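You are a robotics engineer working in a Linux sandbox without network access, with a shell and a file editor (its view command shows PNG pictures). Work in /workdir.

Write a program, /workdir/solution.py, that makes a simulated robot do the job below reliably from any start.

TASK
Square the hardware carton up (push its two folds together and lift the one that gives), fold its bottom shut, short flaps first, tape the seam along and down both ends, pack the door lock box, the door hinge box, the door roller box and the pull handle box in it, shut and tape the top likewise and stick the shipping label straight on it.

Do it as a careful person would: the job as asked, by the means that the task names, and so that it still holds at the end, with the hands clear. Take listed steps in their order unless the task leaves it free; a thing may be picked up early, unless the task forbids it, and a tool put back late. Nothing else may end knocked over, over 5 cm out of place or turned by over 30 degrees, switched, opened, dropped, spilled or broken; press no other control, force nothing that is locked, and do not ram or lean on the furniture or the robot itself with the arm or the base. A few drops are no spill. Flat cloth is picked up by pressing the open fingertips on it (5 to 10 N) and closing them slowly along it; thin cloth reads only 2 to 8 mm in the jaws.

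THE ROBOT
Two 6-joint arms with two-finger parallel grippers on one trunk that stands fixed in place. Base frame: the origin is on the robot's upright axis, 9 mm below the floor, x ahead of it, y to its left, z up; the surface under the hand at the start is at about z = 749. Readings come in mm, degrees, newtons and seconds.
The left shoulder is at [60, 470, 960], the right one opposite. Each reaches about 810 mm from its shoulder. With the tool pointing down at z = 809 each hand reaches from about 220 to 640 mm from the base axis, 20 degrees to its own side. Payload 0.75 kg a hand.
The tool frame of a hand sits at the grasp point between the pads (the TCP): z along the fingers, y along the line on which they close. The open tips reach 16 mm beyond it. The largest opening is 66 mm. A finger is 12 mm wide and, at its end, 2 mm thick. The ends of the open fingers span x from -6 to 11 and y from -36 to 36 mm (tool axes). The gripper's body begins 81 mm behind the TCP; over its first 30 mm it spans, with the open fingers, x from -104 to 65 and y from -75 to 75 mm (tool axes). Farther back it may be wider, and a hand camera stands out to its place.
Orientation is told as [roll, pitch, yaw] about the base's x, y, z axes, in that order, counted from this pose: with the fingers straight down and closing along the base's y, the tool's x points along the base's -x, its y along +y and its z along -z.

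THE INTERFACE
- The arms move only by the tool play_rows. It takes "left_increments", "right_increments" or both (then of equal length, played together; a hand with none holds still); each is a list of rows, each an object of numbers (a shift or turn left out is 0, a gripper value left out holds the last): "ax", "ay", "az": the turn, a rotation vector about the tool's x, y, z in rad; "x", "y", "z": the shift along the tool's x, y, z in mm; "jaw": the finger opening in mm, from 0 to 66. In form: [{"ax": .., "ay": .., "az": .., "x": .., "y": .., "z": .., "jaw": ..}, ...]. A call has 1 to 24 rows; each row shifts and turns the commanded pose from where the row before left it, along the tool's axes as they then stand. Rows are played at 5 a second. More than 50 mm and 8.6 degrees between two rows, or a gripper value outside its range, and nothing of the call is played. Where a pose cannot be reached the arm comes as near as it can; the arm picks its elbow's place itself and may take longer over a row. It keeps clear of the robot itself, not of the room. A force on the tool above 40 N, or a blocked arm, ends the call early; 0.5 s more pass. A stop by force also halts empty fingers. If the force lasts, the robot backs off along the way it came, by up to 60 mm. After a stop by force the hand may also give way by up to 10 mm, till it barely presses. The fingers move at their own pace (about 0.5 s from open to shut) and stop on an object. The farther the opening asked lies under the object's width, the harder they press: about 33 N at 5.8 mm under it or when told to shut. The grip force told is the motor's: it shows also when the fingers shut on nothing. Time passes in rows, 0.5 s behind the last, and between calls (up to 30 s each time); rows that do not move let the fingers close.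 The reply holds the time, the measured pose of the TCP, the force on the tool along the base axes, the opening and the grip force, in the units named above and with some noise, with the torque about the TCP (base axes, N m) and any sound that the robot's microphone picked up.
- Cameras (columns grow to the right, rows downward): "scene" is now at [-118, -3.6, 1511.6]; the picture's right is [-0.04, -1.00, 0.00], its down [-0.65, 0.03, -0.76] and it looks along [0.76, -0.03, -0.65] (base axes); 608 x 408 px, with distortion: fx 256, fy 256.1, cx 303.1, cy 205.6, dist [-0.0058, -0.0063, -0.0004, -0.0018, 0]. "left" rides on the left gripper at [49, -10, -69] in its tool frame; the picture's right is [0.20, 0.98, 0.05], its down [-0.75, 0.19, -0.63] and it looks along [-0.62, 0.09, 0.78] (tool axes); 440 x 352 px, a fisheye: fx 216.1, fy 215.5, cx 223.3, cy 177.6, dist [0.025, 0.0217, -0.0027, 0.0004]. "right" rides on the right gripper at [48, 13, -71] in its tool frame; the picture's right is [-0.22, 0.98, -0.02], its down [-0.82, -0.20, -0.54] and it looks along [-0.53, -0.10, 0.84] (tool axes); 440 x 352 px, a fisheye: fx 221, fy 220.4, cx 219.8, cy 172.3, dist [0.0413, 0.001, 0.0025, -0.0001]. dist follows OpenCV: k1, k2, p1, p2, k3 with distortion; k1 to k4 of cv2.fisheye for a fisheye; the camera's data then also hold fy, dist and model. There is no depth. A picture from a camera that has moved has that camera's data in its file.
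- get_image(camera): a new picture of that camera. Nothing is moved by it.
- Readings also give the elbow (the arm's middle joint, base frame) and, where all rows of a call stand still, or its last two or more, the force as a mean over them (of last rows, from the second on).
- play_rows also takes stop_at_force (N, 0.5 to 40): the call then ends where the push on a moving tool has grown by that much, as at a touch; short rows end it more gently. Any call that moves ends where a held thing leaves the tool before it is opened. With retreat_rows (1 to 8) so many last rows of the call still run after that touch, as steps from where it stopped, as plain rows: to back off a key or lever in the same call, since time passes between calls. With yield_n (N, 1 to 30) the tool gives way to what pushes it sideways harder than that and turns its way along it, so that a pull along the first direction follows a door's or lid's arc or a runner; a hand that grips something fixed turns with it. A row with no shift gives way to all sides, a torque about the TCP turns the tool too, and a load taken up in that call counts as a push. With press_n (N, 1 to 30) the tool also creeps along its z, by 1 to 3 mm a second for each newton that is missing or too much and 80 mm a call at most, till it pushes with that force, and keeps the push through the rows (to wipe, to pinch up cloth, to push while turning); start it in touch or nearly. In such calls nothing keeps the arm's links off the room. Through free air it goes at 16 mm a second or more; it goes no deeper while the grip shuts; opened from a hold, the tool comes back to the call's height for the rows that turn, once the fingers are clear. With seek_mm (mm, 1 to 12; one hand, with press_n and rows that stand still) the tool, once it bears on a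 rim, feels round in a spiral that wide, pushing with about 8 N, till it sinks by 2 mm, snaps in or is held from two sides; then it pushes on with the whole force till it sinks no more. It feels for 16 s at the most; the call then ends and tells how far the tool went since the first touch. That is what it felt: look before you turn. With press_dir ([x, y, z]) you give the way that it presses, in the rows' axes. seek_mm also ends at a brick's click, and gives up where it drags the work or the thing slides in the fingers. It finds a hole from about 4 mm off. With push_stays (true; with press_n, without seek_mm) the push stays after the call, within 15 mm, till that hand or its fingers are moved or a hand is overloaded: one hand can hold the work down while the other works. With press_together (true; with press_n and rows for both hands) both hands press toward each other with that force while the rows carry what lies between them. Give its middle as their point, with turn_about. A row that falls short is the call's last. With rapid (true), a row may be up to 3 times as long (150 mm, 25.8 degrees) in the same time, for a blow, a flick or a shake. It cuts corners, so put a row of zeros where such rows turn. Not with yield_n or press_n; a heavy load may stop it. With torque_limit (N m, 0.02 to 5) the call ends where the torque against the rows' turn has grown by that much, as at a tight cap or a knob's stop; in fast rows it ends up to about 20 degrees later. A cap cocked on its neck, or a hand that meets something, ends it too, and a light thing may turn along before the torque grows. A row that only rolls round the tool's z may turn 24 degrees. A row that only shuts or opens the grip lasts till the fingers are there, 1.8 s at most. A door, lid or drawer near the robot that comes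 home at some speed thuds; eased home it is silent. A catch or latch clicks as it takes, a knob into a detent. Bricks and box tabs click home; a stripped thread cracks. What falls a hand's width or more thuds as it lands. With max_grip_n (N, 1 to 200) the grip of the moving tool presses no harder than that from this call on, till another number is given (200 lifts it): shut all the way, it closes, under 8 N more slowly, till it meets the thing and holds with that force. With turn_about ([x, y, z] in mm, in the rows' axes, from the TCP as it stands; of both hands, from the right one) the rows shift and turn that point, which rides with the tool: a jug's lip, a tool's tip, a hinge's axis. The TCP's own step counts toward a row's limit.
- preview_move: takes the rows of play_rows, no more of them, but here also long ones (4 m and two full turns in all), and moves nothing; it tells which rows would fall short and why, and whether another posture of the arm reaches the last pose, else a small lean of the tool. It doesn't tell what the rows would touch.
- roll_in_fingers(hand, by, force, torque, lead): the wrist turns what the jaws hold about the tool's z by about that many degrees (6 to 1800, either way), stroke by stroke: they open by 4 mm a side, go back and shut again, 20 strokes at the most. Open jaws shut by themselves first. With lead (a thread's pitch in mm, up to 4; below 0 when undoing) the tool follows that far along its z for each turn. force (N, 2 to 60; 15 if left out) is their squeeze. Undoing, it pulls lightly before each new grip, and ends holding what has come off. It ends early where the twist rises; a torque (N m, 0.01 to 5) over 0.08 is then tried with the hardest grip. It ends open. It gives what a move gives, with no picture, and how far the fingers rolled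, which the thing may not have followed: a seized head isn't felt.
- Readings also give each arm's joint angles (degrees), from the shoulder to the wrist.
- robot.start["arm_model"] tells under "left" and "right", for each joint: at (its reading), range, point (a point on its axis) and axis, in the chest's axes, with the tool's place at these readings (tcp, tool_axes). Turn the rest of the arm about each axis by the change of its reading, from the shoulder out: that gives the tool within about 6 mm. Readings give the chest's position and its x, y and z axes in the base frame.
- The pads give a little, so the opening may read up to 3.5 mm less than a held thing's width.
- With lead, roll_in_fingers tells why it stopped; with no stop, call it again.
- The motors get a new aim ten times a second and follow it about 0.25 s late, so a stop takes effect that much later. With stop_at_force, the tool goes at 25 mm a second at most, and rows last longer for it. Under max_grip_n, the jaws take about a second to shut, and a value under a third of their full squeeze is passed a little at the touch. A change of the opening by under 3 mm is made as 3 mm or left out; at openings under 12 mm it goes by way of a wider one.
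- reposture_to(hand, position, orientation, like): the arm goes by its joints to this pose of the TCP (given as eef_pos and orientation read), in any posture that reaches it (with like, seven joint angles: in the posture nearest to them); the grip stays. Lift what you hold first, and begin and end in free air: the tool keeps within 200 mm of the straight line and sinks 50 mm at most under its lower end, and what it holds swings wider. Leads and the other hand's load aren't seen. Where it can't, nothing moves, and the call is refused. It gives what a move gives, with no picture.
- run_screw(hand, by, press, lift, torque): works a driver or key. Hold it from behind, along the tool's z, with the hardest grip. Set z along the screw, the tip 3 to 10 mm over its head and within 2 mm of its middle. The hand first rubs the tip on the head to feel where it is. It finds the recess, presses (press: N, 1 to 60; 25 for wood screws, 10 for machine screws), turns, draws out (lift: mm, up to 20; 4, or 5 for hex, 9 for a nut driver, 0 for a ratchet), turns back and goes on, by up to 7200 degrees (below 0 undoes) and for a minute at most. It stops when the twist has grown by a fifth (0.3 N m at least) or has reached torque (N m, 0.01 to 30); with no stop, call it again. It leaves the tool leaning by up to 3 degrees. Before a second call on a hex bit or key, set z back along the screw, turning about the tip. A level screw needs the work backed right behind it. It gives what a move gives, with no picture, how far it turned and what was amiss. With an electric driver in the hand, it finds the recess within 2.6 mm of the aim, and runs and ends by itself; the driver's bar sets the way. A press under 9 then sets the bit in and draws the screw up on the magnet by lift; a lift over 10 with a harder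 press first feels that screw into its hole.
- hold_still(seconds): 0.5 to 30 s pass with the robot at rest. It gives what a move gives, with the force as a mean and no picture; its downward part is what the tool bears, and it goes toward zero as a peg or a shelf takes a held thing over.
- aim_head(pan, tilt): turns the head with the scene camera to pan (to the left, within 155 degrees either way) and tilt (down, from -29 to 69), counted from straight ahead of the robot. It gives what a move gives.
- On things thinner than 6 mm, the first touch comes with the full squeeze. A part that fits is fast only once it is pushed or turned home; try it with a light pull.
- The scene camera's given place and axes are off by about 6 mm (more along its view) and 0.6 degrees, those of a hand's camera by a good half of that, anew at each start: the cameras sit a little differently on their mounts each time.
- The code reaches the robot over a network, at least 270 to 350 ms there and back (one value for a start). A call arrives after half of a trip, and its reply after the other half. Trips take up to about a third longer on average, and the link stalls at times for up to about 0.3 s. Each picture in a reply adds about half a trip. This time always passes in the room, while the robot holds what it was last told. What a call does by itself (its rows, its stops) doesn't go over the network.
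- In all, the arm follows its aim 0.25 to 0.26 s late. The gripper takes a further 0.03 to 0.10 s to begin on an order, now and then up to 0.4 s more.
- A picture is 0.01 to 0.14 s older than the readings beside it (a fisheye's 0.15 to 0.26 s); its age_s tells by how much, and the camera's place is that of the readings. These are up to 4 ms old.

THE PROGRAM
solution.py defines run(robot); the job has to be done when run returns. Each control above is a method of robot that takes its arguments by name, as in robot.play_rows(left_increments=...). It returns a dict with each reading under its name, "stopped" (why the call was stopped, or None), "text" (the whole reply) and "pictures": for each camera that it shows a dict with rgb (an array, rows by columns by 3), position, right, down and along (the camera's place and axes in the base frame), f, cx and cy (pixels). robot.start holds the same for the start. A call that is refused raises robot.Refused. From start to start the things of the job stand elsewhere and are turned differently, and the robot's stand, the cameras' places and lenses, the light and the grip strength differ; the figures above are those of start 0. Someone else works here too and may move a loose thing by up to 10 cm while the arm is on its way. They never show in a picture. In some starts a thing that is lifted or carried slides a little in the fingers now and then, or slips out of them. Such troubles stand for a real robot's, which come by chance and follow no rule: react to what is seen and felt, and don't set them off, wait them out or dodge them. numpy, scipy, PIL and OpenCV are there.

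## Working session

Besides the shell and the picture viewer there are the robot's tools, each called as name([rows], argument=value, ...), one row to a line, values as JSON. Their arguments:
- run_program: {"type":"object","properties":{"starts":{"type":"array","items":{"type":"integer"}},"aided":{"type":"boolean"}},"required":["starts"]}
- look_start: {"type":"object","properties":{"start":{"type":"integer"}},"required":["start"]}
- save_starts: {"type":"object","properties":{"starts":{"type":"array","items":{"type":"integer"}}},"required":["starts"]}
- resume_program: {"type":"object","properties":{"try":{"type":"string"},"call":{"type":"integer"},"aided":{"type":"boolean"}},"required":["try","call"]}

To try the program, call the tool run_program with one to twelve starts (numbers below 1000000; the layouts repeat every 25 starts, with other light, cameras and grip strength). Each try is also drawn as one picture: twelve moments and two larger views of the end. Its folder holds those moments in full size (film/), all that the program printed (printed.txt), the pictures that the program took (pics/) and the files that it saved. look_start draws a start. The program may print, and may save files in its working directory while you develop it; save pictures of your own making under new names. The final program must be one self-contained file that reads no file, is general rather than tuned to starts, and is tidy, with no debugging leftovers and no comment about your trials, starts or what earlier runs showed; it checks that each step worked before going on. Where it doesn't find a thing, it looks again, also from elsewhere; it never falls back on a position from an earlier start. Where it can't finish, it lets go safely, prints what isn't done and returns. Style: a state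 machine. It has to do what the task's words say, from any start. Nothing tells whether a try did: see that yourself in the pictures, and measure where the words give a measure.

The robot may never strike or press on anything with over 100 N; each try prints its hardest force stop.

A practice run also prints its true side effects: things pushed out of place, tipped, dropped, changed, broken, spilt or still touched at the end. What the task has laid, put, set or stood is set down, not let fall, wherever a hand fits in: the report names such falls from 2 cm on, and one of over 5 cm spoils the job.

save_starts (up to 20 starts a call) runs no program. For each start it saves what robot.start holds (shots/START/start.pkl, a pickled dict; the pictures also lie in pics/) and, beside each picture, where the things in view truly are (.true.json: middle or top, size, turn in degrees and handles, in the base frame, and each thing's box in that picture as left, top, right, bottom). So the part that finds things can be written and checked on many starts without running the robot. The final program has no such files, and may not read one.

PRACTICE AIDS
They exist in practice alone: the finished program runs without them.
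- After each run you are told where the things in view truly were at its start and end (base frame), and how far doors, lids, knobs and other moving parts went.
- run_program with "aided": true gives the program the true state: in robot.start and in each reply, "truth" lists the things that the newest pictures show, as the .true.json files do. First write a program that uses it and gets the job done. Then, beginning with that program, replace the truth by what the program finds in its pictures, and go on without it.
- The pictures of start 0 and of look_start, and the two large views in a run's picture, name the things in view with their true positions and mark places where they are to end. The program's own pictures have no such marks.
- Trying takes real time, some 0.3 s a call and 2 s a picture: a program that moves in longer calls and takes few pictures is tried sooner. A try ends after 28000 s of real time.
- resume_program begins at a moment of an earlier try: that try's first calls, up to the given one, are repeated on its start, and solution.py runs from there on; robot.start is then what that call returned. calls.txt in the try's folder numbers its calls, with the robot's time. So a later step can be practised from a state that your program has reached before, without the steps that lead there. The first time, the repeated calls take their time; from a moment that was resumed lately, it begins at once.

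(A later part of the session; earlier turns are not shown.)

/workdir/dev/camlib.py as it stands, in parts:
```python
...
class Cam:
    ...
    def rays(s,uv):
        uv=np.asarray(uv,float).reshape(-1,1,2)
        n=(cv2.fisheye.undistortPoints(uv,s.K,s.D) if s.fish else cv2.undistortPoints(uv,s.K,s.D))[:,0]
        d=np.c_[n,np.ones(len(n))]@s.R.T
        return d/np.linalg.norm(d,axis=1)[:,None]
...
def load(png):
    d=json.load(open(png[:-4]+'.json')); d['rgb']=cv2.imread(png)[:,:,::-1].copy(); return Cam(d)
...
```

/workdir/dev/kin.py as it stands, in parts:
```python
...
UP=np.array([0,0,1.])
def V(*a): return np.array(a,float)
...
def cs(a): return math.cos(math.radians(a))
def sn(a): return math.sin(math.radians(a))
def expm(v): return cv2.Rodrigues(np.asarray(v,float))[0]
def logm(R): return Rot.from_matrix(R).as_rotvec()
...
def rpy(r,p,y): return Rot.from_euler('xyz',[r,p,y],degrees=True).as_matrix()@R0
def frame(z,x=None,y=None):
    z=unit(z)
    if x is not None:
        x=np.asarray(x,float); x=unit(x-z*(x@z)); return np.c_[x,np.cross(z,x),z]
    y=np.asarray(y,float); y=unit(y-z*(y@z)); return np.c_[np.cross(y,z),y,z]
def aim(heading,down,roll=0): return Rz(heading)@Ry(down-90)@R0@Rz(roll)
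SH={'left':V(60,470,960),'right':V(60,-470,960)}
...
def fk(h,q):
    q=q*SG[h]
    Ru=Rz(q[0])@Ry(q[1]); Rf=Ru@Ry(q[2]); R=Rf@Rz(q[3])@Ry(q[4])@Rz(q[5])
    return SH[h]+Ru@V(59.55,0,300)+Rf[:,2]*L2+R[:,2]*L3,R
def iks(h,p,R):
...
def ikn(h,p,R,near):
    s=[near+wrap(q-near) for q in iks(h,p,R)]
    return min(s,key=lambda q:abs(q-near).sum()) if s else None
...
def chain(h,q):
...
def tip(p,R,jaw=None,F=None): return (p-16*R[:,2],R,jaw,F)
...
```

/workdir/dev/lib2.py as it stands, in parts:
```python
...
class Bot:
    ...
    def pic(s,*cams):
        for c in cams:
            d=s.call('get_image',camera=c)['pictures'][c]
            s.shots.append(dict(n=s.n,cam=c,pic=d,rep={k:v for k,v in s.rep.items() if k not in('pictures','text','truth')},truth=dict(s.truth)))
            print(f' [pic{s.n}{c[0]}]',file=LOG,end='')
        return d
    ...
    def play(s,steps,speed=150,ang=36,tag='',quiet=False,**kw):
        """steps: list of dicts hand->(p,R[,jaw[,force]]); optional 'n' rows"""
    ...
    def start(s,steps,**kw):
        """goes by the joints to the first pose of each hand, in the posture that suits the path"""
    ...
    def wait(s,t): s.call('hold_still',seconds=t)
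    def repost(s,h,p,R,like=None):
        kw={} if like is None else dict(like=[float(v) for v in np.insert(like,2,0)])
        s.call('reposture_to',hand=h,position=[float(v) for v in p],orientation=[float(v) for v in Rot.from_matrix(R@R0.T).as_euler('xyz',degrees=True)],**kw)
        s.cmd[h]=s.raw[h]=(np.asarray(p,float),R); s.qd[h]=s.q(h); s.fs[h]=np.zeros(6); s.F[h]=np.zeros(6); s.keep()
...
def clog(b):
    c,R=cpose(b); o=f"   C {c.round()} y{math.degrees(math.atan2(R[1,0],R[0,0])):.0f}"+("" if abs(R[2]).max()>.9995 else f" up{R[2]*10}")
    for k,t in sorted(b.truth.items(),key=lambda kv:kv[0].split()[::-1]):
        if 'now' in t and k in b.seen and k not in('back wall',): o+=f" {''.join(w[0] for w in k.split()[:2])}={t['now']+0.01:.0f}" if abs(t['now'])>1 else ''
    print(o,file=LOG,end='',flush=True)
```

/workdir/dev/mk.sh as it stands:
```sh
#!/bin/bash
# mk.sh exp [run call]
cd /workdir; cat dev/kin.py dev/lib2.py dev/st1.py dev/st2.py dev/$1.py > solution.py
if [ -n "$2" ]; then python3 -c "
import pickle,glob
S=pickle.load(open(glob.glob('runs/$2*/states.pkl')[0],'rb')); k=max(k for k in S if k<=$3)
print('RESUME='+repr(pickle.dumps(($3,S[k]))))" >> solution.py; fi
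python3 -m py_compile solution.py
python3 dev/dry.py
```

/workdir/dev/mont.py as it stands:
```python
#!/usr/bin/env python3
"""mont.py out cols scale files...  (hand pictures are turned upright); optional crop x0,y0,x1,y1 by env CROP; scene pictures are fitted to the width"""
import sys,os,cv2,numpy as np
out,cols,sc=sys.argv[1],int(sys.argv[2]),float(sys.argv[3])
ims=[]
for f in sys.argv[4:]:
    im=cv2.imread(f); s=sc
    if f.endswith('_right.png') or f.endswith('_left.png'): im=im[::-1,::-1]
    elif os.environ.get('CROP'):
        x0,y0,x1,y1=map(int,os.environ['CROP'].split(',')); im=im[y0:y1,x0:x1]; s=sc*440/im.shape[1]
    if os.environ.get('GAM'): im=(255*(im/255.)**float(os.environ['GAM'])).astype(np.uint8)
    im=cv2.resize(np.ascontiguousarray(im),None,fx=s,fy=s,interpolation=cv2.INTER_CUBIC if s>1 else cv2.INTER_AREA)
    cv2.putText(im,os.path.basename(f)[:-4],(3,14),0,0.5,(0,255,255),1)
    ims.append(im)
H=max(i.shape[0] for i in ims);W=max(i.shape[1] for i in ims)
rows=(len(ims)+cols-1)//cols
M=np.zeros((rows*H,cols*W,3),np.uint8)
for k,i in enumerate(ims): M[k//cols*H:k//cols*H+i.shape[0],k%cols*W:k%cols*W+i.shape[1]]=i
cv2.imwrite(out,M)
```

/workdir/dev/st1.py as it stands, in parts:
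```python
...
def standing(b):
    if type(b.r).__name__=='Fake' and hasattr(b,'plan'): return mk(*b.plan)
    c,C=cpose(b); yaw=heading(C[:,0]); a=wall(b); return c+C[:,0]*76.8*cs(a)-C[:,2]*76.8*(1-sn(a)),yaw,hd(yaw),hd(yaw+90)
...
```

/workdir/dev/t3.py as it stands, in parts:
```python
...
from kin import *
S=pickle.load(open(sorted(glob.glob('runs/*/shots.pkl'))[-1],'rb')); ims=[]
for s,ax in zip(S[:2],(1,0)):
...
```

run_program(starts=[1,4,5,7,8], aided=true)

```text
start 1: the program ran to its end; ended at 123 s after 95 calls; force stops 0; side effects: hp handle is still touched; picture: runs/054_start1/film.png
truly, at the start (base frame, mm): door lock box middle [670.0, 123.0, 765.0], turned -58.0 degrees; hardware carton inside top [387.0, 27.0, 825.0], turned -96.0 degrees; door hinge box middle [623.0, 259.0, 762.0], turned 69.0 degrees; door roller box middle [460.0, 313.0, 767.0], turned 51.0 degrees; pull handle box middle [365.0, 274.0, 761.0], turned 90.0 degrees; shipping label middle [521.0, -309.0, 821.0], turned -109.0 degrees; hardware carton back bottom flap middle [328.0, -118.0, 757.0], turned to 0.0 degrees (shut 90.0, open 0.0); hardware carton back wall middle [417.0, -126.0, 757.0], turned to 178.0 degrees (shut 90.0, open 0.0); hardware carton front bottom flap middle [343.0, 31.0, 748.0], turned to 0.0 degrees (shut 90.0, open 0.0); hardware carton left bottom flap middle [349.0, 61.0, 754.0], turned to 0.0 degrees (shut 90.0, open 0.0); hardware carton left wall middle [434.0, 53.0, 754.0], turned to 2.0 degrees (shut 90.0, open 0.0); hardware carton back top flap middle [505.0, -135.0, 757.0], turned to 0.0 degrees (shut 90.0, open 0.0); hardware carton front top flap middle [519.0, 14.0, 748.0], turned to 0.0 degrees (shut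 90.0, open 0.0); hardware carton left top flap middle [519.0, 45.0, 754.0], turned to 0.0 degrees (shut 90.0, open 0.0); label feeder middle [545.0, -318.0, 784.0], turned -109.0 degrees
truly, at the end (base frame, mm): door lock box middle [670.0, 123.0, 765.0], turned -58.0 degrees; hardware carton inside top [387.0, 27.0, 825.0], turned -96.0 degrees; door hinge box middle [623.0, 259.0, 762.0], turned 69.0 degrees; door roller box middle [460.0, 313.0, 767.0], turned 51.0 degrees; pull handle box middle [363.0, 223.0, 920.0], turned 119.0 degrees; shipping label middle [521.0, -309.0, 821.0], turned -109.0 degrees; hardware carton left bottom flap middle [349.0, 61.0, 754.0], turned to 0.0 degrees (shut 90.0, open 0.0); hardware carton left wall middle [434.0, 53.0, 754.0], turned to 2.0 degrees (shut 90.0, open 0.0); hardware carton front bottom flap middle [343.0, 31.0, 748.0], turned to 0.0 degrees (shut 90.0, open 0.0); hardware carton left top flap middle [519.0, 45.0, 754.0], turned to 0.0 degrees (shut 90.0, open 0.0); hardware carton front top flap middle [519.0, 14.0, 748.0], turned to 0.0 degrees (shut 90.0, open 0.0); red tape gun middle [491.0, -506.0, 775.0], turned 32.0 degrees; hardware carton back bottom flap middle [328.0, -118.0, 757.0], turned to 0.0 degrees (shut 90.0, open 0.0); hardware carton back wall middle [417.0, -126.0, 757.0], turned to 178.0 degrees (shut 90.0, open 0.0); hardware carton right bottom flap middle [329.0, -148.0, 750.0], turned to -0.0 degrees (shut 90.0, open 0.0); label feeder middle [545.0, -318.0, 784.0], turned -109.0 degrees
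truly, parts that move: hardware carton back bottom flap turns from 90 (shut) to 0 (open) degrees: 0 at the start, 0 to 0 on the way, 0 at the end; hardware carton back wall turns from 90 (shut) to 0 (open) degrees: 178 at the start, 178 to 178 on the way, 178 at the end; hardware carton front bottom flap turns from 90 (shut) to 0 (open) degrees: 0 at the start, 0 to 0 on the way, 0 at the end; hardware carton left bottom flap turns from 90 (shut) to 0 (open) degrees: 0 at the start, 0 to 0 on the way, 0 at the end; hardware carton left wall turns from 90 (shut) to 0 (open) degrees: 2 at the start, 2 to 2 on the way, 2 at the end; hardware carton back top flap turns from 90 (shut) to 0 (open) degrees: 0 at the start, 0 to 0 on the way, 0 at the end; hardware carton front top flap turns from 90 (shut) to 0 (open) degrees: 0 at the start, 0 to 0 on the way, 0 at the end; hardware carton left top flap turns from 90 (shut) to 0 (open) degrees: 0 at the start, 0 to 0 on the way, 0 at the end

start 4: the program ran to its end; ended at 125 s after 95 calls; force stops 0; side effects: hp handle is still touched; picture: runs/054_start4/film.png
truly, at the start (base frame, mm): door lock box middle [569.0, 319.0, 766.0], turned 121.0 degrees; hardware carton inside top [402.0, -36.0, 826.0], turned -117.0 degrees; door hinge box middle [648.0, 151.0, 763.0], turned 168.0 degrees; door roller box middle [347.0, 186.0, 767.0], turned -6.0 degrees; pull handle box middle [414.0, 334.0, 762.0], turned -121.0 degrees; shipping label middle [566.0, -314.0, 823.0], turned -70.0 degrees; hardware carton back bottom flap middle [296.0, -150.0, 758.0], turned to 0.0 degrees (shut 90.0, open 0.0); hardware carton back wall middle [375.0, -190.0, 758.0], turned to 178.0 degrees (shut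 90.0, open 0.0); hardware carton front bottom flap middle [363.0, -16.0, 749.0], turned to 0.0 degrees (shut 90.0, open 0.0); hardware carton left bottom flap middle [380.0, 9.0, 756.0], turned to 0.0 degrees (shut 90.0, open 0.0); hardware carton left wall middle [456.0, -29.0, 756.0], turned to 2.0 degrees (shut 90.0, open 0.0); hardware carton back top flap middle [455.0, -229.0, 758.0], turned to 0.0 degrees (shut 90.0, open 0.0); hardware carton front top flap middle [522.0, -95.0, 749.0], turned to 0.0 degrees (shut 90.0, open 0.0); hardware carton left top flap middle [532.0, -67.0, 756.0], turned to 0.0 degrees (shut 90.0, open 0.0); label feeder middle [591.0, -305.0, 785.0], turned -70.0 degrees
truly, at the end (base frame, mm): door lock box middle [569.0, 319.0, 766.0], turned 121.0 degrees; hardware carton inside top [402.0, -36.0, 826.0], turned -117.0 degrees; door hinge box middle [648.0, 151.0, 763.0], turned 168.0 degrees; door roller box middle [347.0, 186.0, 767.0], turned -6.0 degrees; pull handle box middle [359.0, 219.0, 930.0], turned 114.0 degrees; shipping label middle [566.0, -314.0, 823.0], turned -70.0 degrees; hardware carton left bottom flap middle [380.0, 9.0, 756.0], turned to 0.0 degrees (shut 90.0, open 0.0); hardware carton front bottom flap middle [363.0, -16.0, 749.0], turned to 0.0 degrees (shut 90.0, open 0.0); hardware carton left wall middle [456.0, -29.0, 756.0], turned to 2.0 degrees (shut 90.0, open 0.0); hardware carton left top flap middle [532.0, -67.0, 756.0], turned to 0.0 degrees (shut 90.0, open 0.0); red tape gun middle [547.0, -507.0, 777.0], turned 28.0 degrees; hardware carton front top flap middle [522.0, -95.0, 749.0], turned to 0.0 degrees (shut 90.0, open 0.0); hardware carton back bottom flap middle [296.0,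 -150.0, 758.0], turned to 0.0 degrees (shut 90.0, open 0.0); hardware carton right top flap middle [438.0, -255.0, 752.0], turned to -0.0 degrees (shut 90.0, open 0.0); hardware carton right wall middle [362.0, -217.0, 752.0], turned to 2.0 degrees (shut 90.0, open 0.0); hardware carton back top flap middle [455.0, -229.0, 758.0], turned to 0.0 degrees (shut 90.0, open 0.0)
truly, parts that move: hardware carton back bottom flap turns from 90 (shut) to 0 (open) degrees: 0 at the start, 0 to 0 on the way, 0 at the end; hardware carton back wall turns from 90 (shut) to 0 (open) degrees: 178 at the start, 178 to 178 on the way, 178 at the end; hardware carton front bottom flap turns from 90 (shut) to 0 (open) degrees: 0 at the start, 0 to 0 on the way, 0 at the end; hardware carton left bottom flap turns from 90 (shut) to 0 (open) degrees: 0 at the start, 0 to 0 on the way, 0 at the end; hardware carton left wall turns from 90 (shut) to 0 (open) degrees: 2 at the start, 2 to 2 on the way, 2 at the end; hardware carton back top flap turns from 90 (shut) to 0 (open) degrees: 0 at the start, 0 to 0 on the way, 0 at the end; hardware carton front top flap turns from 90 (shut) to 0 (open) degrees: 0 at the start, 0 to 0 on the way, 0 at the end; hardware carton left top flap turns from 90 (shut) to 0 (open) degrees: 0 at the start, 0 to 0 on the way, 0 at the end

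start 5: the program ran to its end; ended at 116 s after 95 calls; force stops 0; side effects: hp handle is still touched; picture: runs/054_start5/film.png
truly, at the start (base frame, mm): door lock box middle [633.0, 101.0, 768.0], turned -165.0 degrees; hardware carton inside top [397.0, 149.0, 828.0], turned -115.0 degrees; door hinge box middle [649.0, 233.0, 765.0], turned -65.0 degrees; door roller box middle [395.0, 355.0, 769.0], turned 97.0 degrees; pull handle box middle [326.0, 415.0, 764.0], turned 83.0 degrees; shipping label middle [549.0, -227.0, 825.0], turned -107.0 degrees; hardware carton back wall middle [373.0, -6.0, 761.0], turned to 178.0 degrees (shut 90.0, open 0.0); hardware carton back top flap middle [454.0, -43.0, 761.0], turned to 0.0 degrees (shut 90.0, open 0.0); hardware carton back bottom flap middle [293.0, 32.0, 761.0], turned to 0.0 degrees (shut 90.0, open 0.0); hardware carton left bottom flap middle [373.0, 193.0, 758.0], turned to 0.0 degrees (shut 90.0, open 0.0); hardware carton front bottom flap middle [357.0, 168.0, 752.0], turned to 0.0 degrees (shut 90.0, open 0.0); hardware carton left wall middle [450.0, 157.0, 758.0], turned to 2.0 degrees (shut 90.0, open 0.0); hardware carton front top flap middle [517.0, 92.0, 752.0], turned to 0.0 degrees (shut 90.0, open 0.0); hardware carton left top flap middle [527.0, 121.0, 758.0], turned to 0.0 degrees (shut 90.0, open 0.0); label feeder middle [574.0, -235.0, 787.0], turned -107.0 degrees; red tape gun middle [476.0, -419.0, 779.0], turned -27.0 degrees
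truly, at the end (base frame, mm): door lock box middle [633.0, 101.0, 768.0], turned -165.0 degrees; hardware carton inside top [397.0, 149.0, 828.0], turned -115.0 degrees; door hinge box middle [649.0, 233.0, 765.0], turned -65.0 degrees; door roller box middle [395.0, 353.0, 769.0], turned 98.0 degrees; pull handle box middle [371.0, 229.0, 930.0], turned 117.0 degrees; shipping label middle [549.0, -227.0, 825.0], turned -107.0 degrees; hardware carton left bottom flap middle [373.0, 193.0, 758.0], turned to 0.0 degrees (shut 90.0, open 0.0); hardware carton front bottom flap middle [357.0, 168.0, 752.0], turned to 0.0 degrees (shut 90.0, open 0.0); hardware carton left wall middle [450.0, 157.0, 758.0], turned to 2.0 degrees (shut 90.0, open 0.0); hardware carton left top flap middle [527.0, 121.0, 758.0], turned to 0.0 degrees (shut 90.0, open 0.0); hardware carton front top flap middle [517.0, 92.0, 752.0], turned to 0.0 degrees (shut 90.0, open 0.0); hardware carton back bottom flap middle [293.0, 32.0, 761.0], turned to 0.0 degrees (shut 90.0, open 0.0); hardware carton back wall middle [373.0, -6.0, 761.0], turned to 178.0 degrees (shut 90.0, open 0.0); hardware carton right bottom flap middle [284.0, 3.0, 754.0], turned to -0.0 degrees (shut 90.0, open 0.0); hardware carton right wall middle [360.0, -33.0, 754.0], turned to 2.0 degrees (shut 90.0, open 0.0); hardware carton back top flap middle [454.0, -43.0, 761.0], turned to 0.0 degrees (shut 90.0, open 0.0)
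truly, parts that move: hardware carton back wall turns from 90 (shut) to 0 (open) degrees: 178 at the start, 178 to 178 on the way, 178 at the end; hardware carton back top flap turns from 90 (shut) to 0 (open) degrees: 0 at the start, 0 to 0 on the way, 0 at the end; hardware carton back bottom flap turns from 90 (shut) to 0 (open) degrees: 0 at the start, 0 to 0 on the way, 0 at the end; hardware carton left bottom flap turns from 90 (shut) to 0 (open) degrees: 0 at the start, 0 to 0 on the way, 0 at the end; hardware carton front bottom flap turns from 90 (shut) to 0 (open) degrees: 0 at the start, 0 to 0 on the way, 0 at the end; hardware carton left wall turns from 90 (shut) to 0 (open) degrees: 2 at the start, 2 to 2 on the way, 2 at the end; hardware carton front top flap turns from 90 (shut) to 0 (open) degrees: 0 at the start, 0 to 0 on the way, 0 at the end; hardware carton left top flap turns from 90 (shut) to 0 (open) degrees: 0 at the start, 0 to 0 on the way, 0 at the end

start 7: the program ran to its end; ended at 17 s after 7 calls; force stops 0; side effects: pull handle box was let fall 2 cm into its place; picture: runs/054_start7/film.png
truly, at the start (base frame, mm): hardware carton middle [399.0, 17.0, 751.0], turned -87.0 degrees; door lock box middle [693.0, 240.0, 769.0], turned 177.0 degrees; hardware carton inside top [354.0, 15.0, 828.0], turned -87.0 degrees; door hinge box middle [576.0, 241.0, 765.0], turned 81.0 degrees; door roller box middle [345.0, 280.0, 770.0], turned -104.0 degrees; pull handle box middle [482.0, 303.0, 764.0], turned 116.0 degrees; shipping label middle [639.0, -331.0, 825.0], turned -88.0 degrees; hardware carton back bottom flap middle [317.0, -136.0, 760.0], turned to 0.0 degrees (shut 90.0, open 0.0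); hardware carton front bottom flap middle [310.0, 13.0, 751.0], turned to 0.0 degrees (shut 90.0, open 0.0); hardware carton left bottom flap middle [312.0, 44.0, 758.0], turned to 0.0 degrees (shut 90.0, open 0.0); hardware carton left wall middle [397.0, 48.0, 758.0], turned to 2.0 degrees (shut 90.0, open 0.0); hardware carton back wall middle [406.0, -132.0, 760.0], turned to 178.0 degrees (shut 90.0, open 0.0); hardware carton left top flap middle [482.0, 52.0, 758.0], turned to 0.0 degrees (shut 90.0, open 0.0); hardware carton back top flap middle [494.0, -128.0, 760.0], turned to 0.0 degrees (shut 90.0, open 0.0); hardware carton front top flap middle [487.0, 22.0, 751.0], turned to 0.0 degrees (shut 90.0, open 0.0)
truly, at the end (base frame, mm): door lock box middle [693.0, 240.0, 769.0], turned 177.0 degrees; hardware carton inside top [354.0, 15.0, 828.0], turned -87.0 degrees; door hinge box middle [576.0, 241.0, 765.0], turned 81.0 degrees; door roller box middle [345.0, 280.0, 770.0], turned -104.0 degrees; pull handle box middle [478.0, 304.0, 764.0], turned 115.0 degrees; shipping label middle [639.0, -331.0, 825.0], turned -88.0 degrees; hardware carton left top flap middle [482.0, 52.0, 758.0], turned to 0.0 degrees (shut 90.0, open 0.0); hardware carton left wall middle [397.0, 48.0, 758.0], turned to 2.0 degrees (shut 90.0, open 0.0); hardware carton front top flap middle [487.0, 22.0, 751.0], turned to 0.0 degrees (shut 90.0, open 0.0); hardware carton left bottom flap middle [312.0, 44.0, 758.0], turned to 0.0 degrees (shut 90.0, open 0.0); hardware carton front bottom flap middle [310.0, 13.0, 751.0], turned to 0.0 degrees (shut 90.0, open 0.0); red tape gun middle [588.0, -495.0, 779.0], turned 12.0 degrees; hardware carton back top flap middle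 [494.0, -128.0, 760.0], turned to 0.0 degrees (shut 90.0, open 0.0); hardware carton back wall middle [406.0, -132.0, 760.0], turned to 178.0 degrees (shut 90.0, open 0.0)
truly, parts that move: hardware carton back bottom flap turns from 90 (shut) to 0 (open) degrees: 0 at the start, 0 to 0 on the way, 0 at the end; hardware carton front bottom flap turns from 90 (shut) to 0 (open) degrees: 0 at the start, 0 to 0 on the way, 0 at the end; hardware carton left bottom flap turns from 90 (shut) to 0 (open) degrees: 0 at the start, 0 to 0 on the way, 0 at the end; hardware carton left wall turns from 90 (shut) to 0 (open) degrees: 2 at the start, 2 to 2 on the way, 2 at the end; hardware carton back wall turns from 90 (shut) to 0 (open) degrees: 178 at the start, 178 to 178 on the way, 178 at the end; hardware carton left top flap turns from 90 (shut) to 0 (open) degrees: 0 at the start, 0 to 0 on the way, 0 at the end; hardware carton back top flap turns from 90 (shut) to 0 (open) degrees: 0 at the start, 0 to 0 on the way, 0 at the end; hardware carton front top flap turns from 90 (shut) to 0 (open) degrees: 0 at the start, 0 to 0 on the way, 0 at the end

start 8: the program crashed; ended at 11 s after 5 calls; force stops 0; side effects: none; picture: runs/054_start8/film.png
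truly, at the start (base frame, mm): hardware carton middle [402.0, 158.0, 746.0], turned -98.0 degrees; door lock box middle [634.0, 340.0, 762.0], turned 86.0 degrees; hardware carton inside top [357.0, 164.0, 823.0], turned -98.0 degrees; door hinge box middle [479.0, 336.0, 759.0], turned 29.0 degrees; door roller box middle [316.0, 345.0, 763.0], turned -107.0 degrees; pull handle box middle [629.0, 223.0, 758.0], turned 177.0 degrees; shipping label middle [563.0, -188.0, 820.0], turned -123.0 degrees; hardware carton back wall middle [382.0, 9.0, 756.0], turned to 178.0 degrees (shut 90.0, open 0.0); hardware carton back bottom flap middle [294.0, 21.0, 756.0], turned to 0.0 degrees (shut 90.0, open 0.0); hardware carton back top flap middle [470.0, -3.0, 756.0], turned to 0.0 degrees (shut 90.0, open 0.0); hardware carton front bottom flap middle [314.0, 170.0, 746.0], turned to 0.0 degrees (shut 90.0, open 0.0); hardware carton left wall middle [406.0, 188.0, 753.0], turned to 2.0 degrees (shut 90.0, open 0.0); hardware carton left bottom flap middle [322.0, 199.0, 753.0], turned to 0.0 degrees (shut 90.0, open 0.0); hardware carton front top flap middle [490.0, 146.0, 746.0], turned to 0.0 degrees (shut 90.0, open 0.0); hardware carton left top flap middle [490.0, 176.0, 753.0], turned to 0.0 degrees (shut 90.0, open 0.0); label feeder middle [585.0, -202.0, 782.0], turned -123.0 degrees
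truly, at the end (base frame, mm): hardware carton middle [402.0, 158.0, 746.0], turned -98.0 degrees; door lock box middle [634.0, 340.0, 762.0], turned 86.0 degrees; hardware carton inside top [357.0, 164.0, 823.0], turned -98.0 degrees; door hinge box middle [479.0, 336.0, 759.0], turned 29.0 degrees; door roller box middle [316.0, 345.0, 763.0], turned -107.0 degrees; pull handle box middle [629.0, 223.0, 758.0], turned 177.0 degrees; shipping label middle [563.0, -188.0, 820.0], turned -123.0 degrees; hardware carton left top flap middle [490.0, 176.0, 753.0], turned to 0.0 degrees (shut 90.0, open 0.0); hardware carton front top flap middle [490.0, 146.0, 746.0], turned to 0.0 degrees (shut 90.0, open 0.0); hardware carton left wall middle [406.0, 188.0, 753.0], turned to 2.0 degrees (shut 90.0, open 0.0); hardware carton back top flap middle [470.0, -3.0, 756.0], turned to 0.0 degrees (shut 90.0, open 0.0); leaflet middle [799.0, -7.0, 877.0], turned -92.0 degrees; hardware carton left bottom flap middle [322.0, 199.0, 753.0], turned to 0.0 degrees (shut 90.0, open 0.0); hardware carton front bottom flap middle [314.0, 170.0, 746.0], turned to 0.0 degrees (shut 90.0, open 0.0); red tape gun middle [408.0, -388.0, 774.0], turned -12.0 degrees; hardware carton right top flap middle [462.0, -32.0, 749.0], turned to -0.0 degrees (shut 90.0, open 0.0)
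truly, parts that move: hardware carton back wall turns from 90 (shut) to 0 (open) degrees: 178 at the start, 178 to 178 on the way, 178 at the end; hardware carton back bottom flap turns from 90 (shut) to 0 (open) degrees: 0 at the start, 0 to 0 on the way, 0 at the end; hardware carton back top flap turns from 90 (shut) to 0 (open) degrees: 0 at the start, 0 to 0 on the way, 0 at the end; hardware carton front bottom flap turns from 90 (shut) to 0 (open) degrees: 0 at the start, 0 to 0 on the way, 0 at the end; hardware carton left wall turns from 90 (shut) to 0 (open) degrees: 2 at the start, 2 to 2 on the way, 2 at the end; hardware carton left bottom flap turns from 90 (shut) to 0 (open) degrees: 0 at the start, 0 to 0 on the way, 0 at the end; hardware carton front top flap turns from 90 (shut) to 0 (open) degrees: 0 at the start, 0 to 0 on the way, 0 at the end; hardware carton left top flap turns from 90 (shut) to 0 (open) degrees: 0 at the start, 0 to 0 on the way, 0 at the end
Traceback (most recent call last):
  File "solution.py", line 199, in run
    try: main(b)
         ~~~~^^^
  File "solution.py", line 485, in main
    b.play([{L:(c+UP*120,Q,66)}]); b.pic(L); b.play([{L:(c+UP*3,Q,66)},{L:(c+UP*3,Q,0),'n':6},{L:(c+UP*220,Q)}],speed=70,max_grip_n=20)
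    ~~~~~~^^^^^^^^^^^^^^^^^^^^^^^
  File "solution.py", line 167, in play
    if 'out of reach' in s.rep['text']: s.status(hands,tag); raise RuntimeError('reach')
                                                             ^^^^^^^^^^^^^^^^^^^^^^^^^^^
RuntimeError: reach
```

```bash
cd /workdir/dev && cat ../runs/054_start7/log.txt | cut -c1-330 | tail -1; echo; cat > fitk5.py <<'E'
import pickle
from kin import *
from scipy.optimize import least_squares
np.set_printoptions(precision=2)
for st in (1,4,5):
    D=pickle.load(open(f'../runs/054_start{st}/D.pkl','rb')); h='left'
    print(st,len(D),D[0]['gap'],D[-1]['gap'])
    for d in D: d['q']=ikn(h,*d['pose'],d['q']); d['g']=chain(h,d['q'])[1]
    def res(x,mode):
        r=[]
        for d in D:
            dq=x[3:9]+(x[12:18]*d['g'] if 'f' in mode else 0)+(x[18:24]*np.tanh(d['g']/.03) if 'b' in mode else 0)+(x[24:30]*d['q']/100 if 's' in mode else 0)
            p,R=fk(h,d['q']+dq); r.append(p+R@x[:3]+(x[9:12] if 't' in mode else 0)-d['t']['centre'])
        return np.ravel(r)
    for mode in ('','t','f','b','s','fb','tfb','tfbs'):
        r=least_squares(lambda x:np.r_[res(x,mode),x*.02],np.zeros(30),loss='soft_l1',f_scale=1); x=r.x
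        print('  %4s'%mode,r.fun[:-30].reshape(-1,3).std(0),x[:3],x[3:9],*[x[a:b] for k,a,b in(('t',9,12),('f',13,17),('b',19,24),('s',24,29)) if k in mode])
E
python3 fitk5.py
```

```text
 #7  |l 482,302,837 e0,-1,-52 P-20,8,64 g1.0 STOP row 21 (left hand): the held thing left the tool; the commanded pose is now the measured one

1 39 44.4 44.1
       [1.37 1.5  3.12] [ 3.96 -0.39  9.08] [ 1.13 -0.56  0.82 -2.22 -1.81  0.  ]
     t [1.18 1.18 3.09] [ 4.3  -0.53  9.31] [ 0.52 -0.4   0.12 -2.53 -1.62  0.02] [-5.86 -1.65 -2.83]
     f [1.38 1.46 3.12] [ 3.93 -0.45  8.88] [ 1.13 -0.68  0.83 -2.18 -1.91  0.02] [ 0.02  0.01 -0.44 -0.08]
     b [1.34 1.51 3.12] [ 3.98 -0.46  8.97] [ 1.12 -0.27  0.41 -2.17 -1.82  0.05] [-0.27  0.41 -0.07  0.   -1.7 ]
     s [1.4  1.31 3.04] [ 3.83 -0.3  10.7 ] [ 0.9  -1.15  1.79 -2.21 -1.98  0.  ] [ 0.66  1.   -0.49  0.45 -0.68]
    fb [1.42 1.43 3.09] [ 3.93 -0.48  8.71] [ 1.12 -0.32  0.45 -2.15 -1.89 -0.02] [ 0.02 -0.   -0.66 -0.22] [-0.32  0.45  0.05  0.03 -2.01]
   tfb [1.01 0.97 3.03] [ 4.65 -0.45  4.27] [ 0.55 -0.6   0.51 -2.36 -0.93  0.03] [ -4.13  -2.24 -11.34] [ 0.06 -0.22 -1.37 -0.92] [-0.6   0.51 -0.06 -0.01  0.55]
  tfbs [0.91 0.81 2.8 ] [ 4.11 -0.51  5.41] [-0.12  2.73  0.77 -2.19 -1.37 -0.03] [ 2.75 -7.87 -1.55] [-1.02  0.37 -0.59 -0.75] [ 2.73  0.77 -0.08 -0.16 -0.77] [ 1.73 15.48 -1.31  0.83 -0.56]
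4 39 42.6 42.6
       [0.41 0.8  0.52] [-0.33  0.04  0.63] [ 0.05 -0.31  0.51  0.78 -1.1  -0.01]
     t [0.26 0.29 0.34] [-0.08 -0.27  2.09] [-0.28  0.13 -0.18  0.59 -1.12  0.01] [-4.94  0.18  0.6 ]
     f [0.38 0.79 0.43] [-0.32  0.06  1.6 ] [ 0.06 -0.96  0.32  0.76 -1.39  0.01] [ 0.05  0.08  0.16 -0.21]
     b [0.4  0.79 0.52] [-0.32  0.12  0.62] [ 0.04 -0.15  0.24  0.75 -1.06 -0.  ] [-0.15  0.24  0.05 -0.05 14.72]
     s [0.43 0.46 0.37] [-0.19 -0.22  1.91] [-0.29 -0.59  0.99  0.74 -1.17  0.01] [ 0.93  0.46 -0.36 -0.23  0.03]
    fb [0.39 0.78 0.42] [-0.36  0.08  1.62] [ 0.06 -0.49  0.16  0.74 -1.4   0.01] [ 0.05  0.08 -0.08 -0.17] [-0.49  0.16  0.09 -0.02  9.3 ]
   tfb [0.25 0.29 0.32] [-0.08 -0.3   2.62] [-0.29  0.1  -0.22  0.59 -1.23 -0.01] [-5.14  0.26  1.38] [-0.01  0.06  0.35 -0.02] [ 0.1  -0.22 -0.08  0.   -2.57]
  tfbs [0.24 0.25 0.32] [-0.14 -0.33  2.81] [-0.19  0.08 -0.38  0.62 -1.28  0.  ] [-6.19  0.91  1.6 ] [ 0.03  0.05  0.44 -0.04] [ 0.08 -0.38 -0.09  0.02 -3.82] [-0.29 -0.67  0.11  0.04  0.03]
5 39 42.1 41.6
       [0.78 2.05 1.26] [-0.32 -0.34  6.9 ] [ 0.54  1.53 -2.33 -3.88  4.01 -0.01]
     t [0.31 0.37 0.32] [-0.78 -0.06  3.3 ] [ 1.15  0.32 -0.36 -3.39  4.08  0.  ] [12.05 -2.84 -0.74]
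     f [0.58 2.01 0.9 ] [-0.38 -0.47  3.86] [ 0.49  3.47 -2.47 -3.8   4.69 -0.  ] [-0.15 -0.08 -0.99  0.11]
     b [0.73 1.91 1.27] [-0.32 -0.54  6.45] [ 0.56  0.78 -1.13 -3.74  3.89  0.03] [ 0.78 -1.13 -0.32  0.04 12.86]
     s [0.8  0.68 0.51] [-0.54  0.46  2.94] [ 1.56  2.44 -3.33 -3.68  4.04 -0.01] [-2.75 -2.05  0.6   0.46  0.26]
    fb [0.62 1.95 0.84] [-0.31 -0.48  3.91] [ 0.49  1.76 -1.24 -3.73  4.71  0.  ] [-0.15 -0.08 -0.12  0.22] [  1.74  -1.25  -0.29  -0.04 -16.29]
   tfb [0.28 0.37 0.31] [-0.75 -0.06  2.63] [ 1.15  0.23 -0.11 -3.38  4.22 -0.01] [12.02 -2.72 -1.37] [-0.01 -0.05 -0.39 -0.08] [ 0.23 -0.11  0.05  0.02 -6.98]
  tfbs [0.28 0.33 0.3 ] [-0.73 -0.14  2.75] [ 1.12  0.72 -0.12 -3.31  4.2   0.  ] [12.58 -2.87 -0.19] [-0.14  0.02 -0.68 -0.04] [ 0.72 -0.12  0.06 -0.   -3.24] [ 0.12  1.58 -0.26 -0.39  0.06]
```

```bash
cd /workdir/dev && python3 - <<'E'
import pickle
from kin import *
for st,dq,t in ((4,V(-.28,.13,-.18,.59,-1.12,0),V(-4.94,.18,.6)),(5,V(1.15,.32,-.36,-3.39,4.08,0),V(12.05,-2.84,-.74))):
    S=pickle.load(open(f'../shots/{st}/start.pkl','rb')); q=np.delete(S['left_joint angles'],2); am=S['arm_model']['left']
    print(q,fk('left',q)[0],fk('left',q+dq)[0]-fk('left',q)[0],t)
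    for p in (V(400,0,800),V(400,200,800),V(400,470,800),V(400,470,1000)):
        q=iks('left',p,aim(0,90))[0]; print('  ',p,fk('left',q+dq)[0]-p+t)
print(am.keys() if hasattr(am,'keys') else am)
print(S.keys())
E
cd /workdir; dev/mont.py v/a.png 4 0.8 $(ls runs/054_start5/pics/*left.png | sed -n '3p;5p;8p;11p;14p;17p;20p;23p')
```

```text
[41.3 10.8 85.5  0.  84.9 41.1] [ 367.1  200.2 1010.9] [ 3.6 -3.2 -0. ] [-4.9  0.2  0.6]
   [400.   0. 800.] [-1.7 -2.9  0.3]
   [400. 200. 800.] [-0.8 -2.3  0.4]
   [400. 470. 800.] [-0.   0.6  0.5]
   [ 400.  470. 1000.] [-0.1 -0.1  0.8]
[ 22.8  -3.5 108.9   0.   75.8  22.6] [360.7 343.6 983.7] [-9.   9.6  1.1] [12.1 -2.8 -0.7]
   [400.   0. 800.] [ 4.5  8.1 -1.3]
   [400. 200. 800.] [ 3.1  5.8 -1. ]
   [400. 470. 800.] [-0.1 -1.2 -0.8]
   [ 400.  470. 1000.] [-0.1  2.3  0. ]
dict_keys(['at', 'range', 'point', 'axis', 'slides', 'tcp', 'tool_axes'])
dict_keys(['stopped', 'text', 'time_s', 'left_eef_pos', 'left_orientation', 'left_ft_force', 'left_ft_torque', 'left_finger_gap', 'left_grip_force', 'left_joint angles', 'left_elbow', 'right_eef_pos', 'right_orientation', 'right_ft_force', 'right_ft_torque', 'right_finger_gap', 'right_grip_force', 'right_joint angles', 'right_elbow', 'chest position', 'chest axes', 'head pan, tilt', 'pictures', 'arm_model'])
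```

View /workdir/v/a.png

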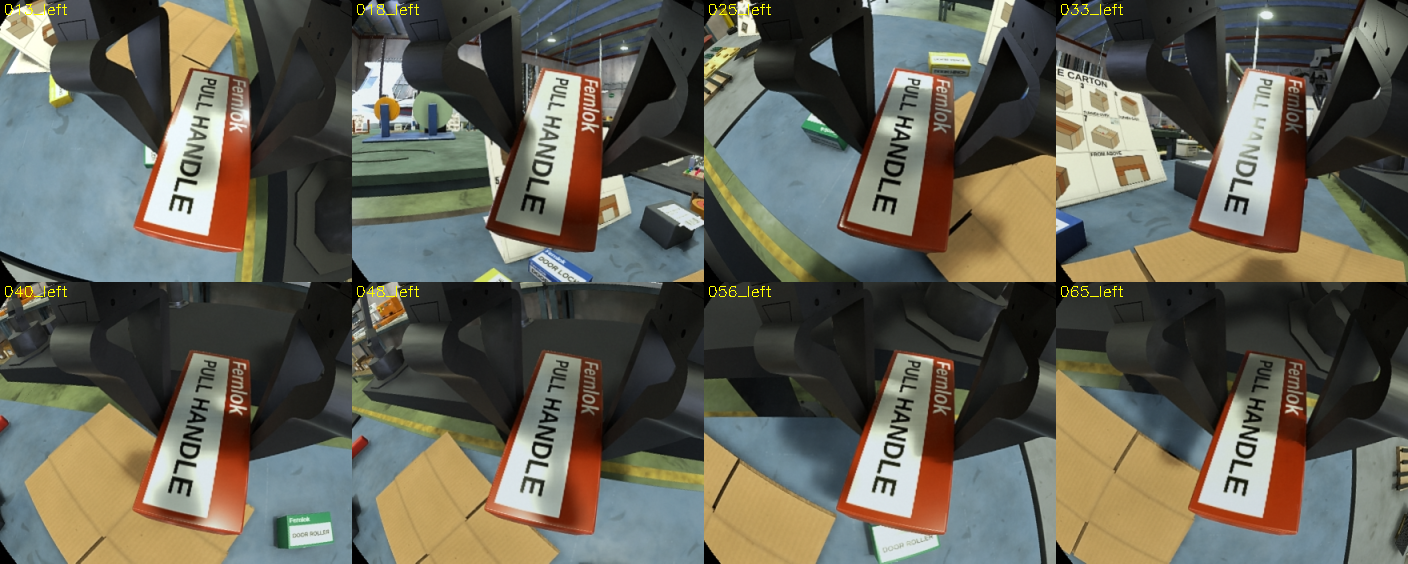

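```bash
cd /workdir/dev && cat > cal0.py <<'E'
import sys
from kin import *
from camlib import Cam
from scipy.optimize import least_squares
np.set_printoptions(precision=2)
QH={h:iks(h,SH[h]+V(340,0,-60),aim(0,90))[0] for h in SH}
def truefk(h,q,dq):
    p,R=fk(h,q+dq); return p-fk(h,QH[h]+dq)[0]+fk(h,QH[h])[0],R
S=pickle.load(open(sys.argv[1]+'/shots.pkl','rb')); t0=time.time()
sift=cv2.SIFT_create(1500,contrastThreshold=.015); Vs=[]
for s in S:
    c=Cam(s['pic']); c.name=h=s['cam']; g=cv2.cvtColor(c.rgb,cv2.COLOR_RGB2GRAY); m=None
    if h!='scene':
        p,R=V(*s['rep'][h+'_eef_pos']),rpy(*s['rep'][h+'_orientation']); c.q=ikn(h,p,R,np.delete(s['rep'][h+'_joint angles'],2)); c.mp=R.T@(c.p-p); c.mR=R.T@c.R
    k,d=sift.detectAndCompute(g,m); c.uv=np.array([x.pt for x in k])-.25; c.d=np.sqrt(d/d.sum(1,keepdims=True)); c.b=c.rays(c.uv)@c.R; Vs.append(c)
print(S[1]['pic'].keys(),S[1]['pic']['position'],S[1]['pic']['right'],S[1]['rep']['left_orientation'])
for h in SH: print(np.std([c.mp for c in Vs if c.name==h],0),np.std([np.degrees(logm(c.mR)) for c in Vs if c.name==h],0))
print([len(c.uv) for c in Vs][:10],time.time()-t0)
M=[]
for i,a in enumerate(Vs):
    for j,b in enumerate(Vs[:i]):
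        s=a.d@b.d.T; k=s.argmax(1); top=np.partition(s,-2,axis=1)[:,-2:]; ok=(s.argmax(0)[k]==np.arange(len(k)))&(1-top[:,1]<.55*(1-top[:,0]))
        if a.name==b.name: ok&=np.linalg.norm(a.uv-b.uv[k],axis=1)>4
        if ok.sum()>=6: M+=[(i,j,*a.b[n],*b.b[k[n]]) for n in np.where(ok)[0]]
M=np.array(M); I,J=M[:,:2].T.astype(int); print(len(M),(J==0).sum(),time.time()-t0)
names=['left','right','scene']
def poses(x):
    P=[];Rs=[]
    for c in Vs:
        e=x[12+6*names.index(c.name):][:6]
        if c.name=='scene': p,R=c.p,c.R
        else: p,R=truefk(c.name,c.q,x[6*names.index(c.name):][:6]); p,R=p+R@c.mp,R@c.mR
        P.append(p+R@e[:3]); Rs.append(R@expm(np.radians(e[3:])))
    return np.array(P),np.array(Rs)
def res(x):
    P,R=poses(x); a=np.einsum('nij,nj->ni',R[I],M[:,2:5]); b=np.einsum('nij,nj->ni',R[J],M[:,5:8]); t=P[I]-P[J]
    na=np.cross(t,a); nb=np.cross(t,b); return 220*(na*b).sum(1)/np.sqrt((na*na+nb*nb).sum(1))
sd=np.r_[[1,.5,.5,3,3,3]*2,[3.5,3.5,3.5,.35,.35,.35]*2,6,6,10,.6,.6,.6]; x=np.zeros(30)
for sc in (20,10,5,3,2,1,1,.7,.5,.5,.5,.5):
    r=res(x); Jm=np.array([(res(x+e*.01)-r)/.01 for e in np.eye(30)]).T; w=1/(1+(r/sc)**2)**2/sc**2
    H=Jm.T@(Jm*w[:,None])+np.diag(1/sd**2); x=x-np.linalg.solve(H,Jm.T@(w*r)+x/sd**2)
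print((abs(r)<1).mean(),np.median(abs(r[abs(r)<1.5])),((J==0)&(abs(r)<1)).sum(),time.time()-t0)
print(np.c_[x.reshape(-1,6),np.sqrt(np.diag(np.linalg.inv(H))).reshape(-1,6)])
E
python3 cal0.py ../runs/008_start5; python3 cal0.py ../runs/008_start7 | tail -6
```

```text
dict_keys(['position', 'right', 'down', 'along', 'f', 'cx', 'cy', 'fy', 'dist', 'model', 'age_s', 'rgb']) [411.3 502.  930.3] [ 0.85  0.5  -0.19] [-3.0, -29.0, -75.2]
[0.16 0.2  0.15] [0.05 0.05 0.04]
[0.13 0.14 0.15] [0.07 0.06 0.04]
[1500, 916, 749, 871, 930, 914, 834, 701, 1104, 1269] 1.3909244537353516
22494 771 4.5083208084106445
0.5202276162532231 0.21845777113795475 481 6.575676918029785
[[ 1.05  0.35 -0.45 -3.45  3.94 -3.47  0.02  0.03  0.03  0.01  0.02  0.34]
 [-1.25 -0.31  0.08  3.35  0.68  2.71  0.02  0.03  0.03  0.01  0.02  0.34]
 [ 3.82  2.   -6.28 -0.01  0.21  0.19  0.34  0.12  0.11  0.02  0.21  0.28]
 [-2.7  -2.01 -1.25 -0.35  0.47  0.41  0.37  0.11  0.1   0.01  0.2   0.28]
 [-0.96  2.95  6.2   0.4  -0.13  0.02  2.78  2.88  1.23  0.15  0.15  0.06]]
0.5493622389384666 0.1920151182581019 616 6.41759181022644
[[ 0.36 -0.36 -0.16 -1.16  0.23  1.1   0.02  0.03  0.03  0.01  0.02  0.35]
 [-0.88 -0.49 -0.05  2.38  0.17  1.12  0.02  0.03  0.02  0.    0.01  0.35]
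 [ 1.83  3.89 -4.7  -0.14  0.27  0.13  0.33  0.11  0.1   0.02  0.19  0.29]
 [ 3.85  1.77 -2.4   0.12  0.04 -0.01  0.31  0.12  0.1   0.01  0.21  0.28]
 [ 0.62  5.93 -5.48  0.53  0.53 -0.17  2.4   1.54  1.48  0.08  0.12  0.06]]
```

```bash
cd /workdir && cat dev/t3.py && cat > dev/e6.py <<'E'
def main(b):
    L,R='left','right'; c,yaw,X,Y=standing(b)
    def at(a,side,r=56,up=0,f=0,out=0):
        o={}
        for h,s in ((L,-1),(R,1)):
            n=(-s*Y*cs(a)-UP*sn(a))*side; p=c+s*Y*(77-r*sn(a))+UP*(50.5+r*cs(a)+up)-n*(7+out)
            o[h]=tip(p,aim(yaw+90+90*s+20*side,50,180),0,n*f)
        return o
    s0=[at(0,-1,out=20,up=70),at(0,-1,out=20)]
    b.start(s0); b.play(s0,quiet=True)
    for A in (-20,-45):
        b.play([at(a,-1,f=2) for a in np.linspace(0,A,4)],speed=40); clog(b); b.wait(3); b.play([at(A/2,-1),at(0,-1,out=10)],speed=60,quiet=True); clog(b)
    b.pic('scene'); b.play([at(0,-1,out=10,up=70)],quiet=True)
    b.play([at(-25,1,out=25,up=70),at(-25,1,out=25)],quiet=True)
    for A in (0,15):
        b.play([at(a,1,f=2) for a in np.linspace(-25,A,4)],speed=40); clog(b); b.wait(3); b.play([at(-10,1),at(-25,1,out=10)],speed=60,quiet=True); clog(b)
    b.play([at(-25,1,out=25,up=90)],quiet=True); b.repost(L,V(330,400,1050),aim(0,90))
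    v=V(cs(42),0,-sn(42))
    for Q in (frame([0,1,0],x=v),frame([0,1,0],y=v)):
        b.start([{R:(V(230,40,1200),Q,0)}]); b.play([{R:(V(230,40,1200),Q,50),'n':3}],quiet=True); b.pic('scene')
E
dev/mk.sh e6 048 15
```

```text
import sys,glob; sys.path.insert(0,'dev')
from camlib import *
from kin import *
S=pickle.load(open(sorted(glob.glob('runs/*/shots.pkl'))[-1],'rb')); ims=[]
for s,ax in zip(S[:2],(1,0)):
    c=Cam(s['pic']); p=V(*s['rep']['right_eef_pos']); R=rpy(*s['rep']['right_orientation'])
    Z,A=np.meshgrid(np.arange(40,-240,-.4),np.arange(140,-140,-.4))
    uv=c.proj(p+Z.reshape(-1,1)*R[:,2]+A.reshape(-1,1)*R[:,ax]).reshape(Z.shape+(2,)).astype(np.float32)
    im=cv2.remap(np.ascontiguousarray(c.rgb[:,:,::-1]),uv,None,cv2.INTER_CUBIC); im=(255*(im/255.)**.6).astype(np.uint8)
    for z in range(0,-240,-20):
        for a in range(-120,121,20): cv2.circle(im,(int((40-z)/.4),int((140-a)/.4)),2 if z%100==0 or a==0 else 1,(0,255,255) if z%100==0 or a==0 else (0,0,255),-1)
    ims.append(im)
a=cv2.imread('v/a.png'); cv2.imwrite('v/a.png',np.vstack([np.hstack(ims),cv2.resize(a,(1400,int(a.shape[0]*1400/a.shape[1])))]))
   ease left 24 [ 41.8  26.2  61.9  38.3  79.8 105.5]
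   ease right 19 [ 45.3  30.   55.8  16.1  57.3 154.5]
 #27 right far |l 284,32,974 e-1,-2,3 P1,-1,-3 g65.9 |r 550,-1,971 e0,0,0 P0,0,0 g65.9 <<>>
 #28 right far |l 345,33,1001 e14,2,12 P3,-4,-7 g65.9 |r 504,1,990 e0,0,0 P0,0,0 g65.9 <<>>   C [418.  27. 871
 #30 right far |l 297,32,990 e-1,-1,13 P3,-5,-9 g65.9 |r 536,-1,977 e0,0,0 P0,0,0 g65.9 <<>>   C [418.  27. 87
 #31 right far |l 359,32,1001 e14,2,11 P3,-4,-7 g65.9 |r 489,2,989 e0,0,0 P0,0,0 g65.9 <<>>   C [418.  27. 871
 #33 right far |l 297,32,990 e-1,-1,13 P3,-5,-9 g65.9 |r 536,-1,977 e0,0,0 P0,0,0 g65.9 <<>>   C [418.  27. 87
 #34 right far |l 284,32,1081 e-1,-2,20 P4,-8,-10 g65.9 |r 550,-1,1061 e0,0,0 P0,0,0 g65.9 <<>>
   ease right 25 [ 61.3   0.1 101.5 -70.  -30.8  19. ] [pic38s]
   ease right 25 [ 61.3   0.1 101.5 -70.  -30.8 -71. ]
```

```bash
cd /workdir && sed -i 's/aim(yaw+90+90\*s+20\*side,50,180)/aim(yaw+90+90*s-s*(10+8*side),50,180)/' dev/e6.py && dev/mk.sh e6 048 15
```

```text
   ease left 27 [  45.2   16.2   77.4 -147.8  -60.5  -55.9]
   ease right 11 [ 41.2  36.9  43.8  28.   70.3 133.9]
 #27 right far |l 284,32,974 e-1,-2,3 P1,-1,-3 g65.9 |r 545,-2,995 e2,-1,24 P4,4,-9 g65.9 <<>>
 #34 right far |l 284,32,1080 e-1,-2,20 P4,-7,-10 g65.9 |r 543,-1,1061 e0,0,0 P0,0,0 g65.9 <<>>
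   ease right 25 [ 61.3   0.1 101.5 -70.  -30.8  19. ] [pic38s]
   ease right 25 [ 61.3   0.1 101.5 -70.  -30.8 -71. ]
```

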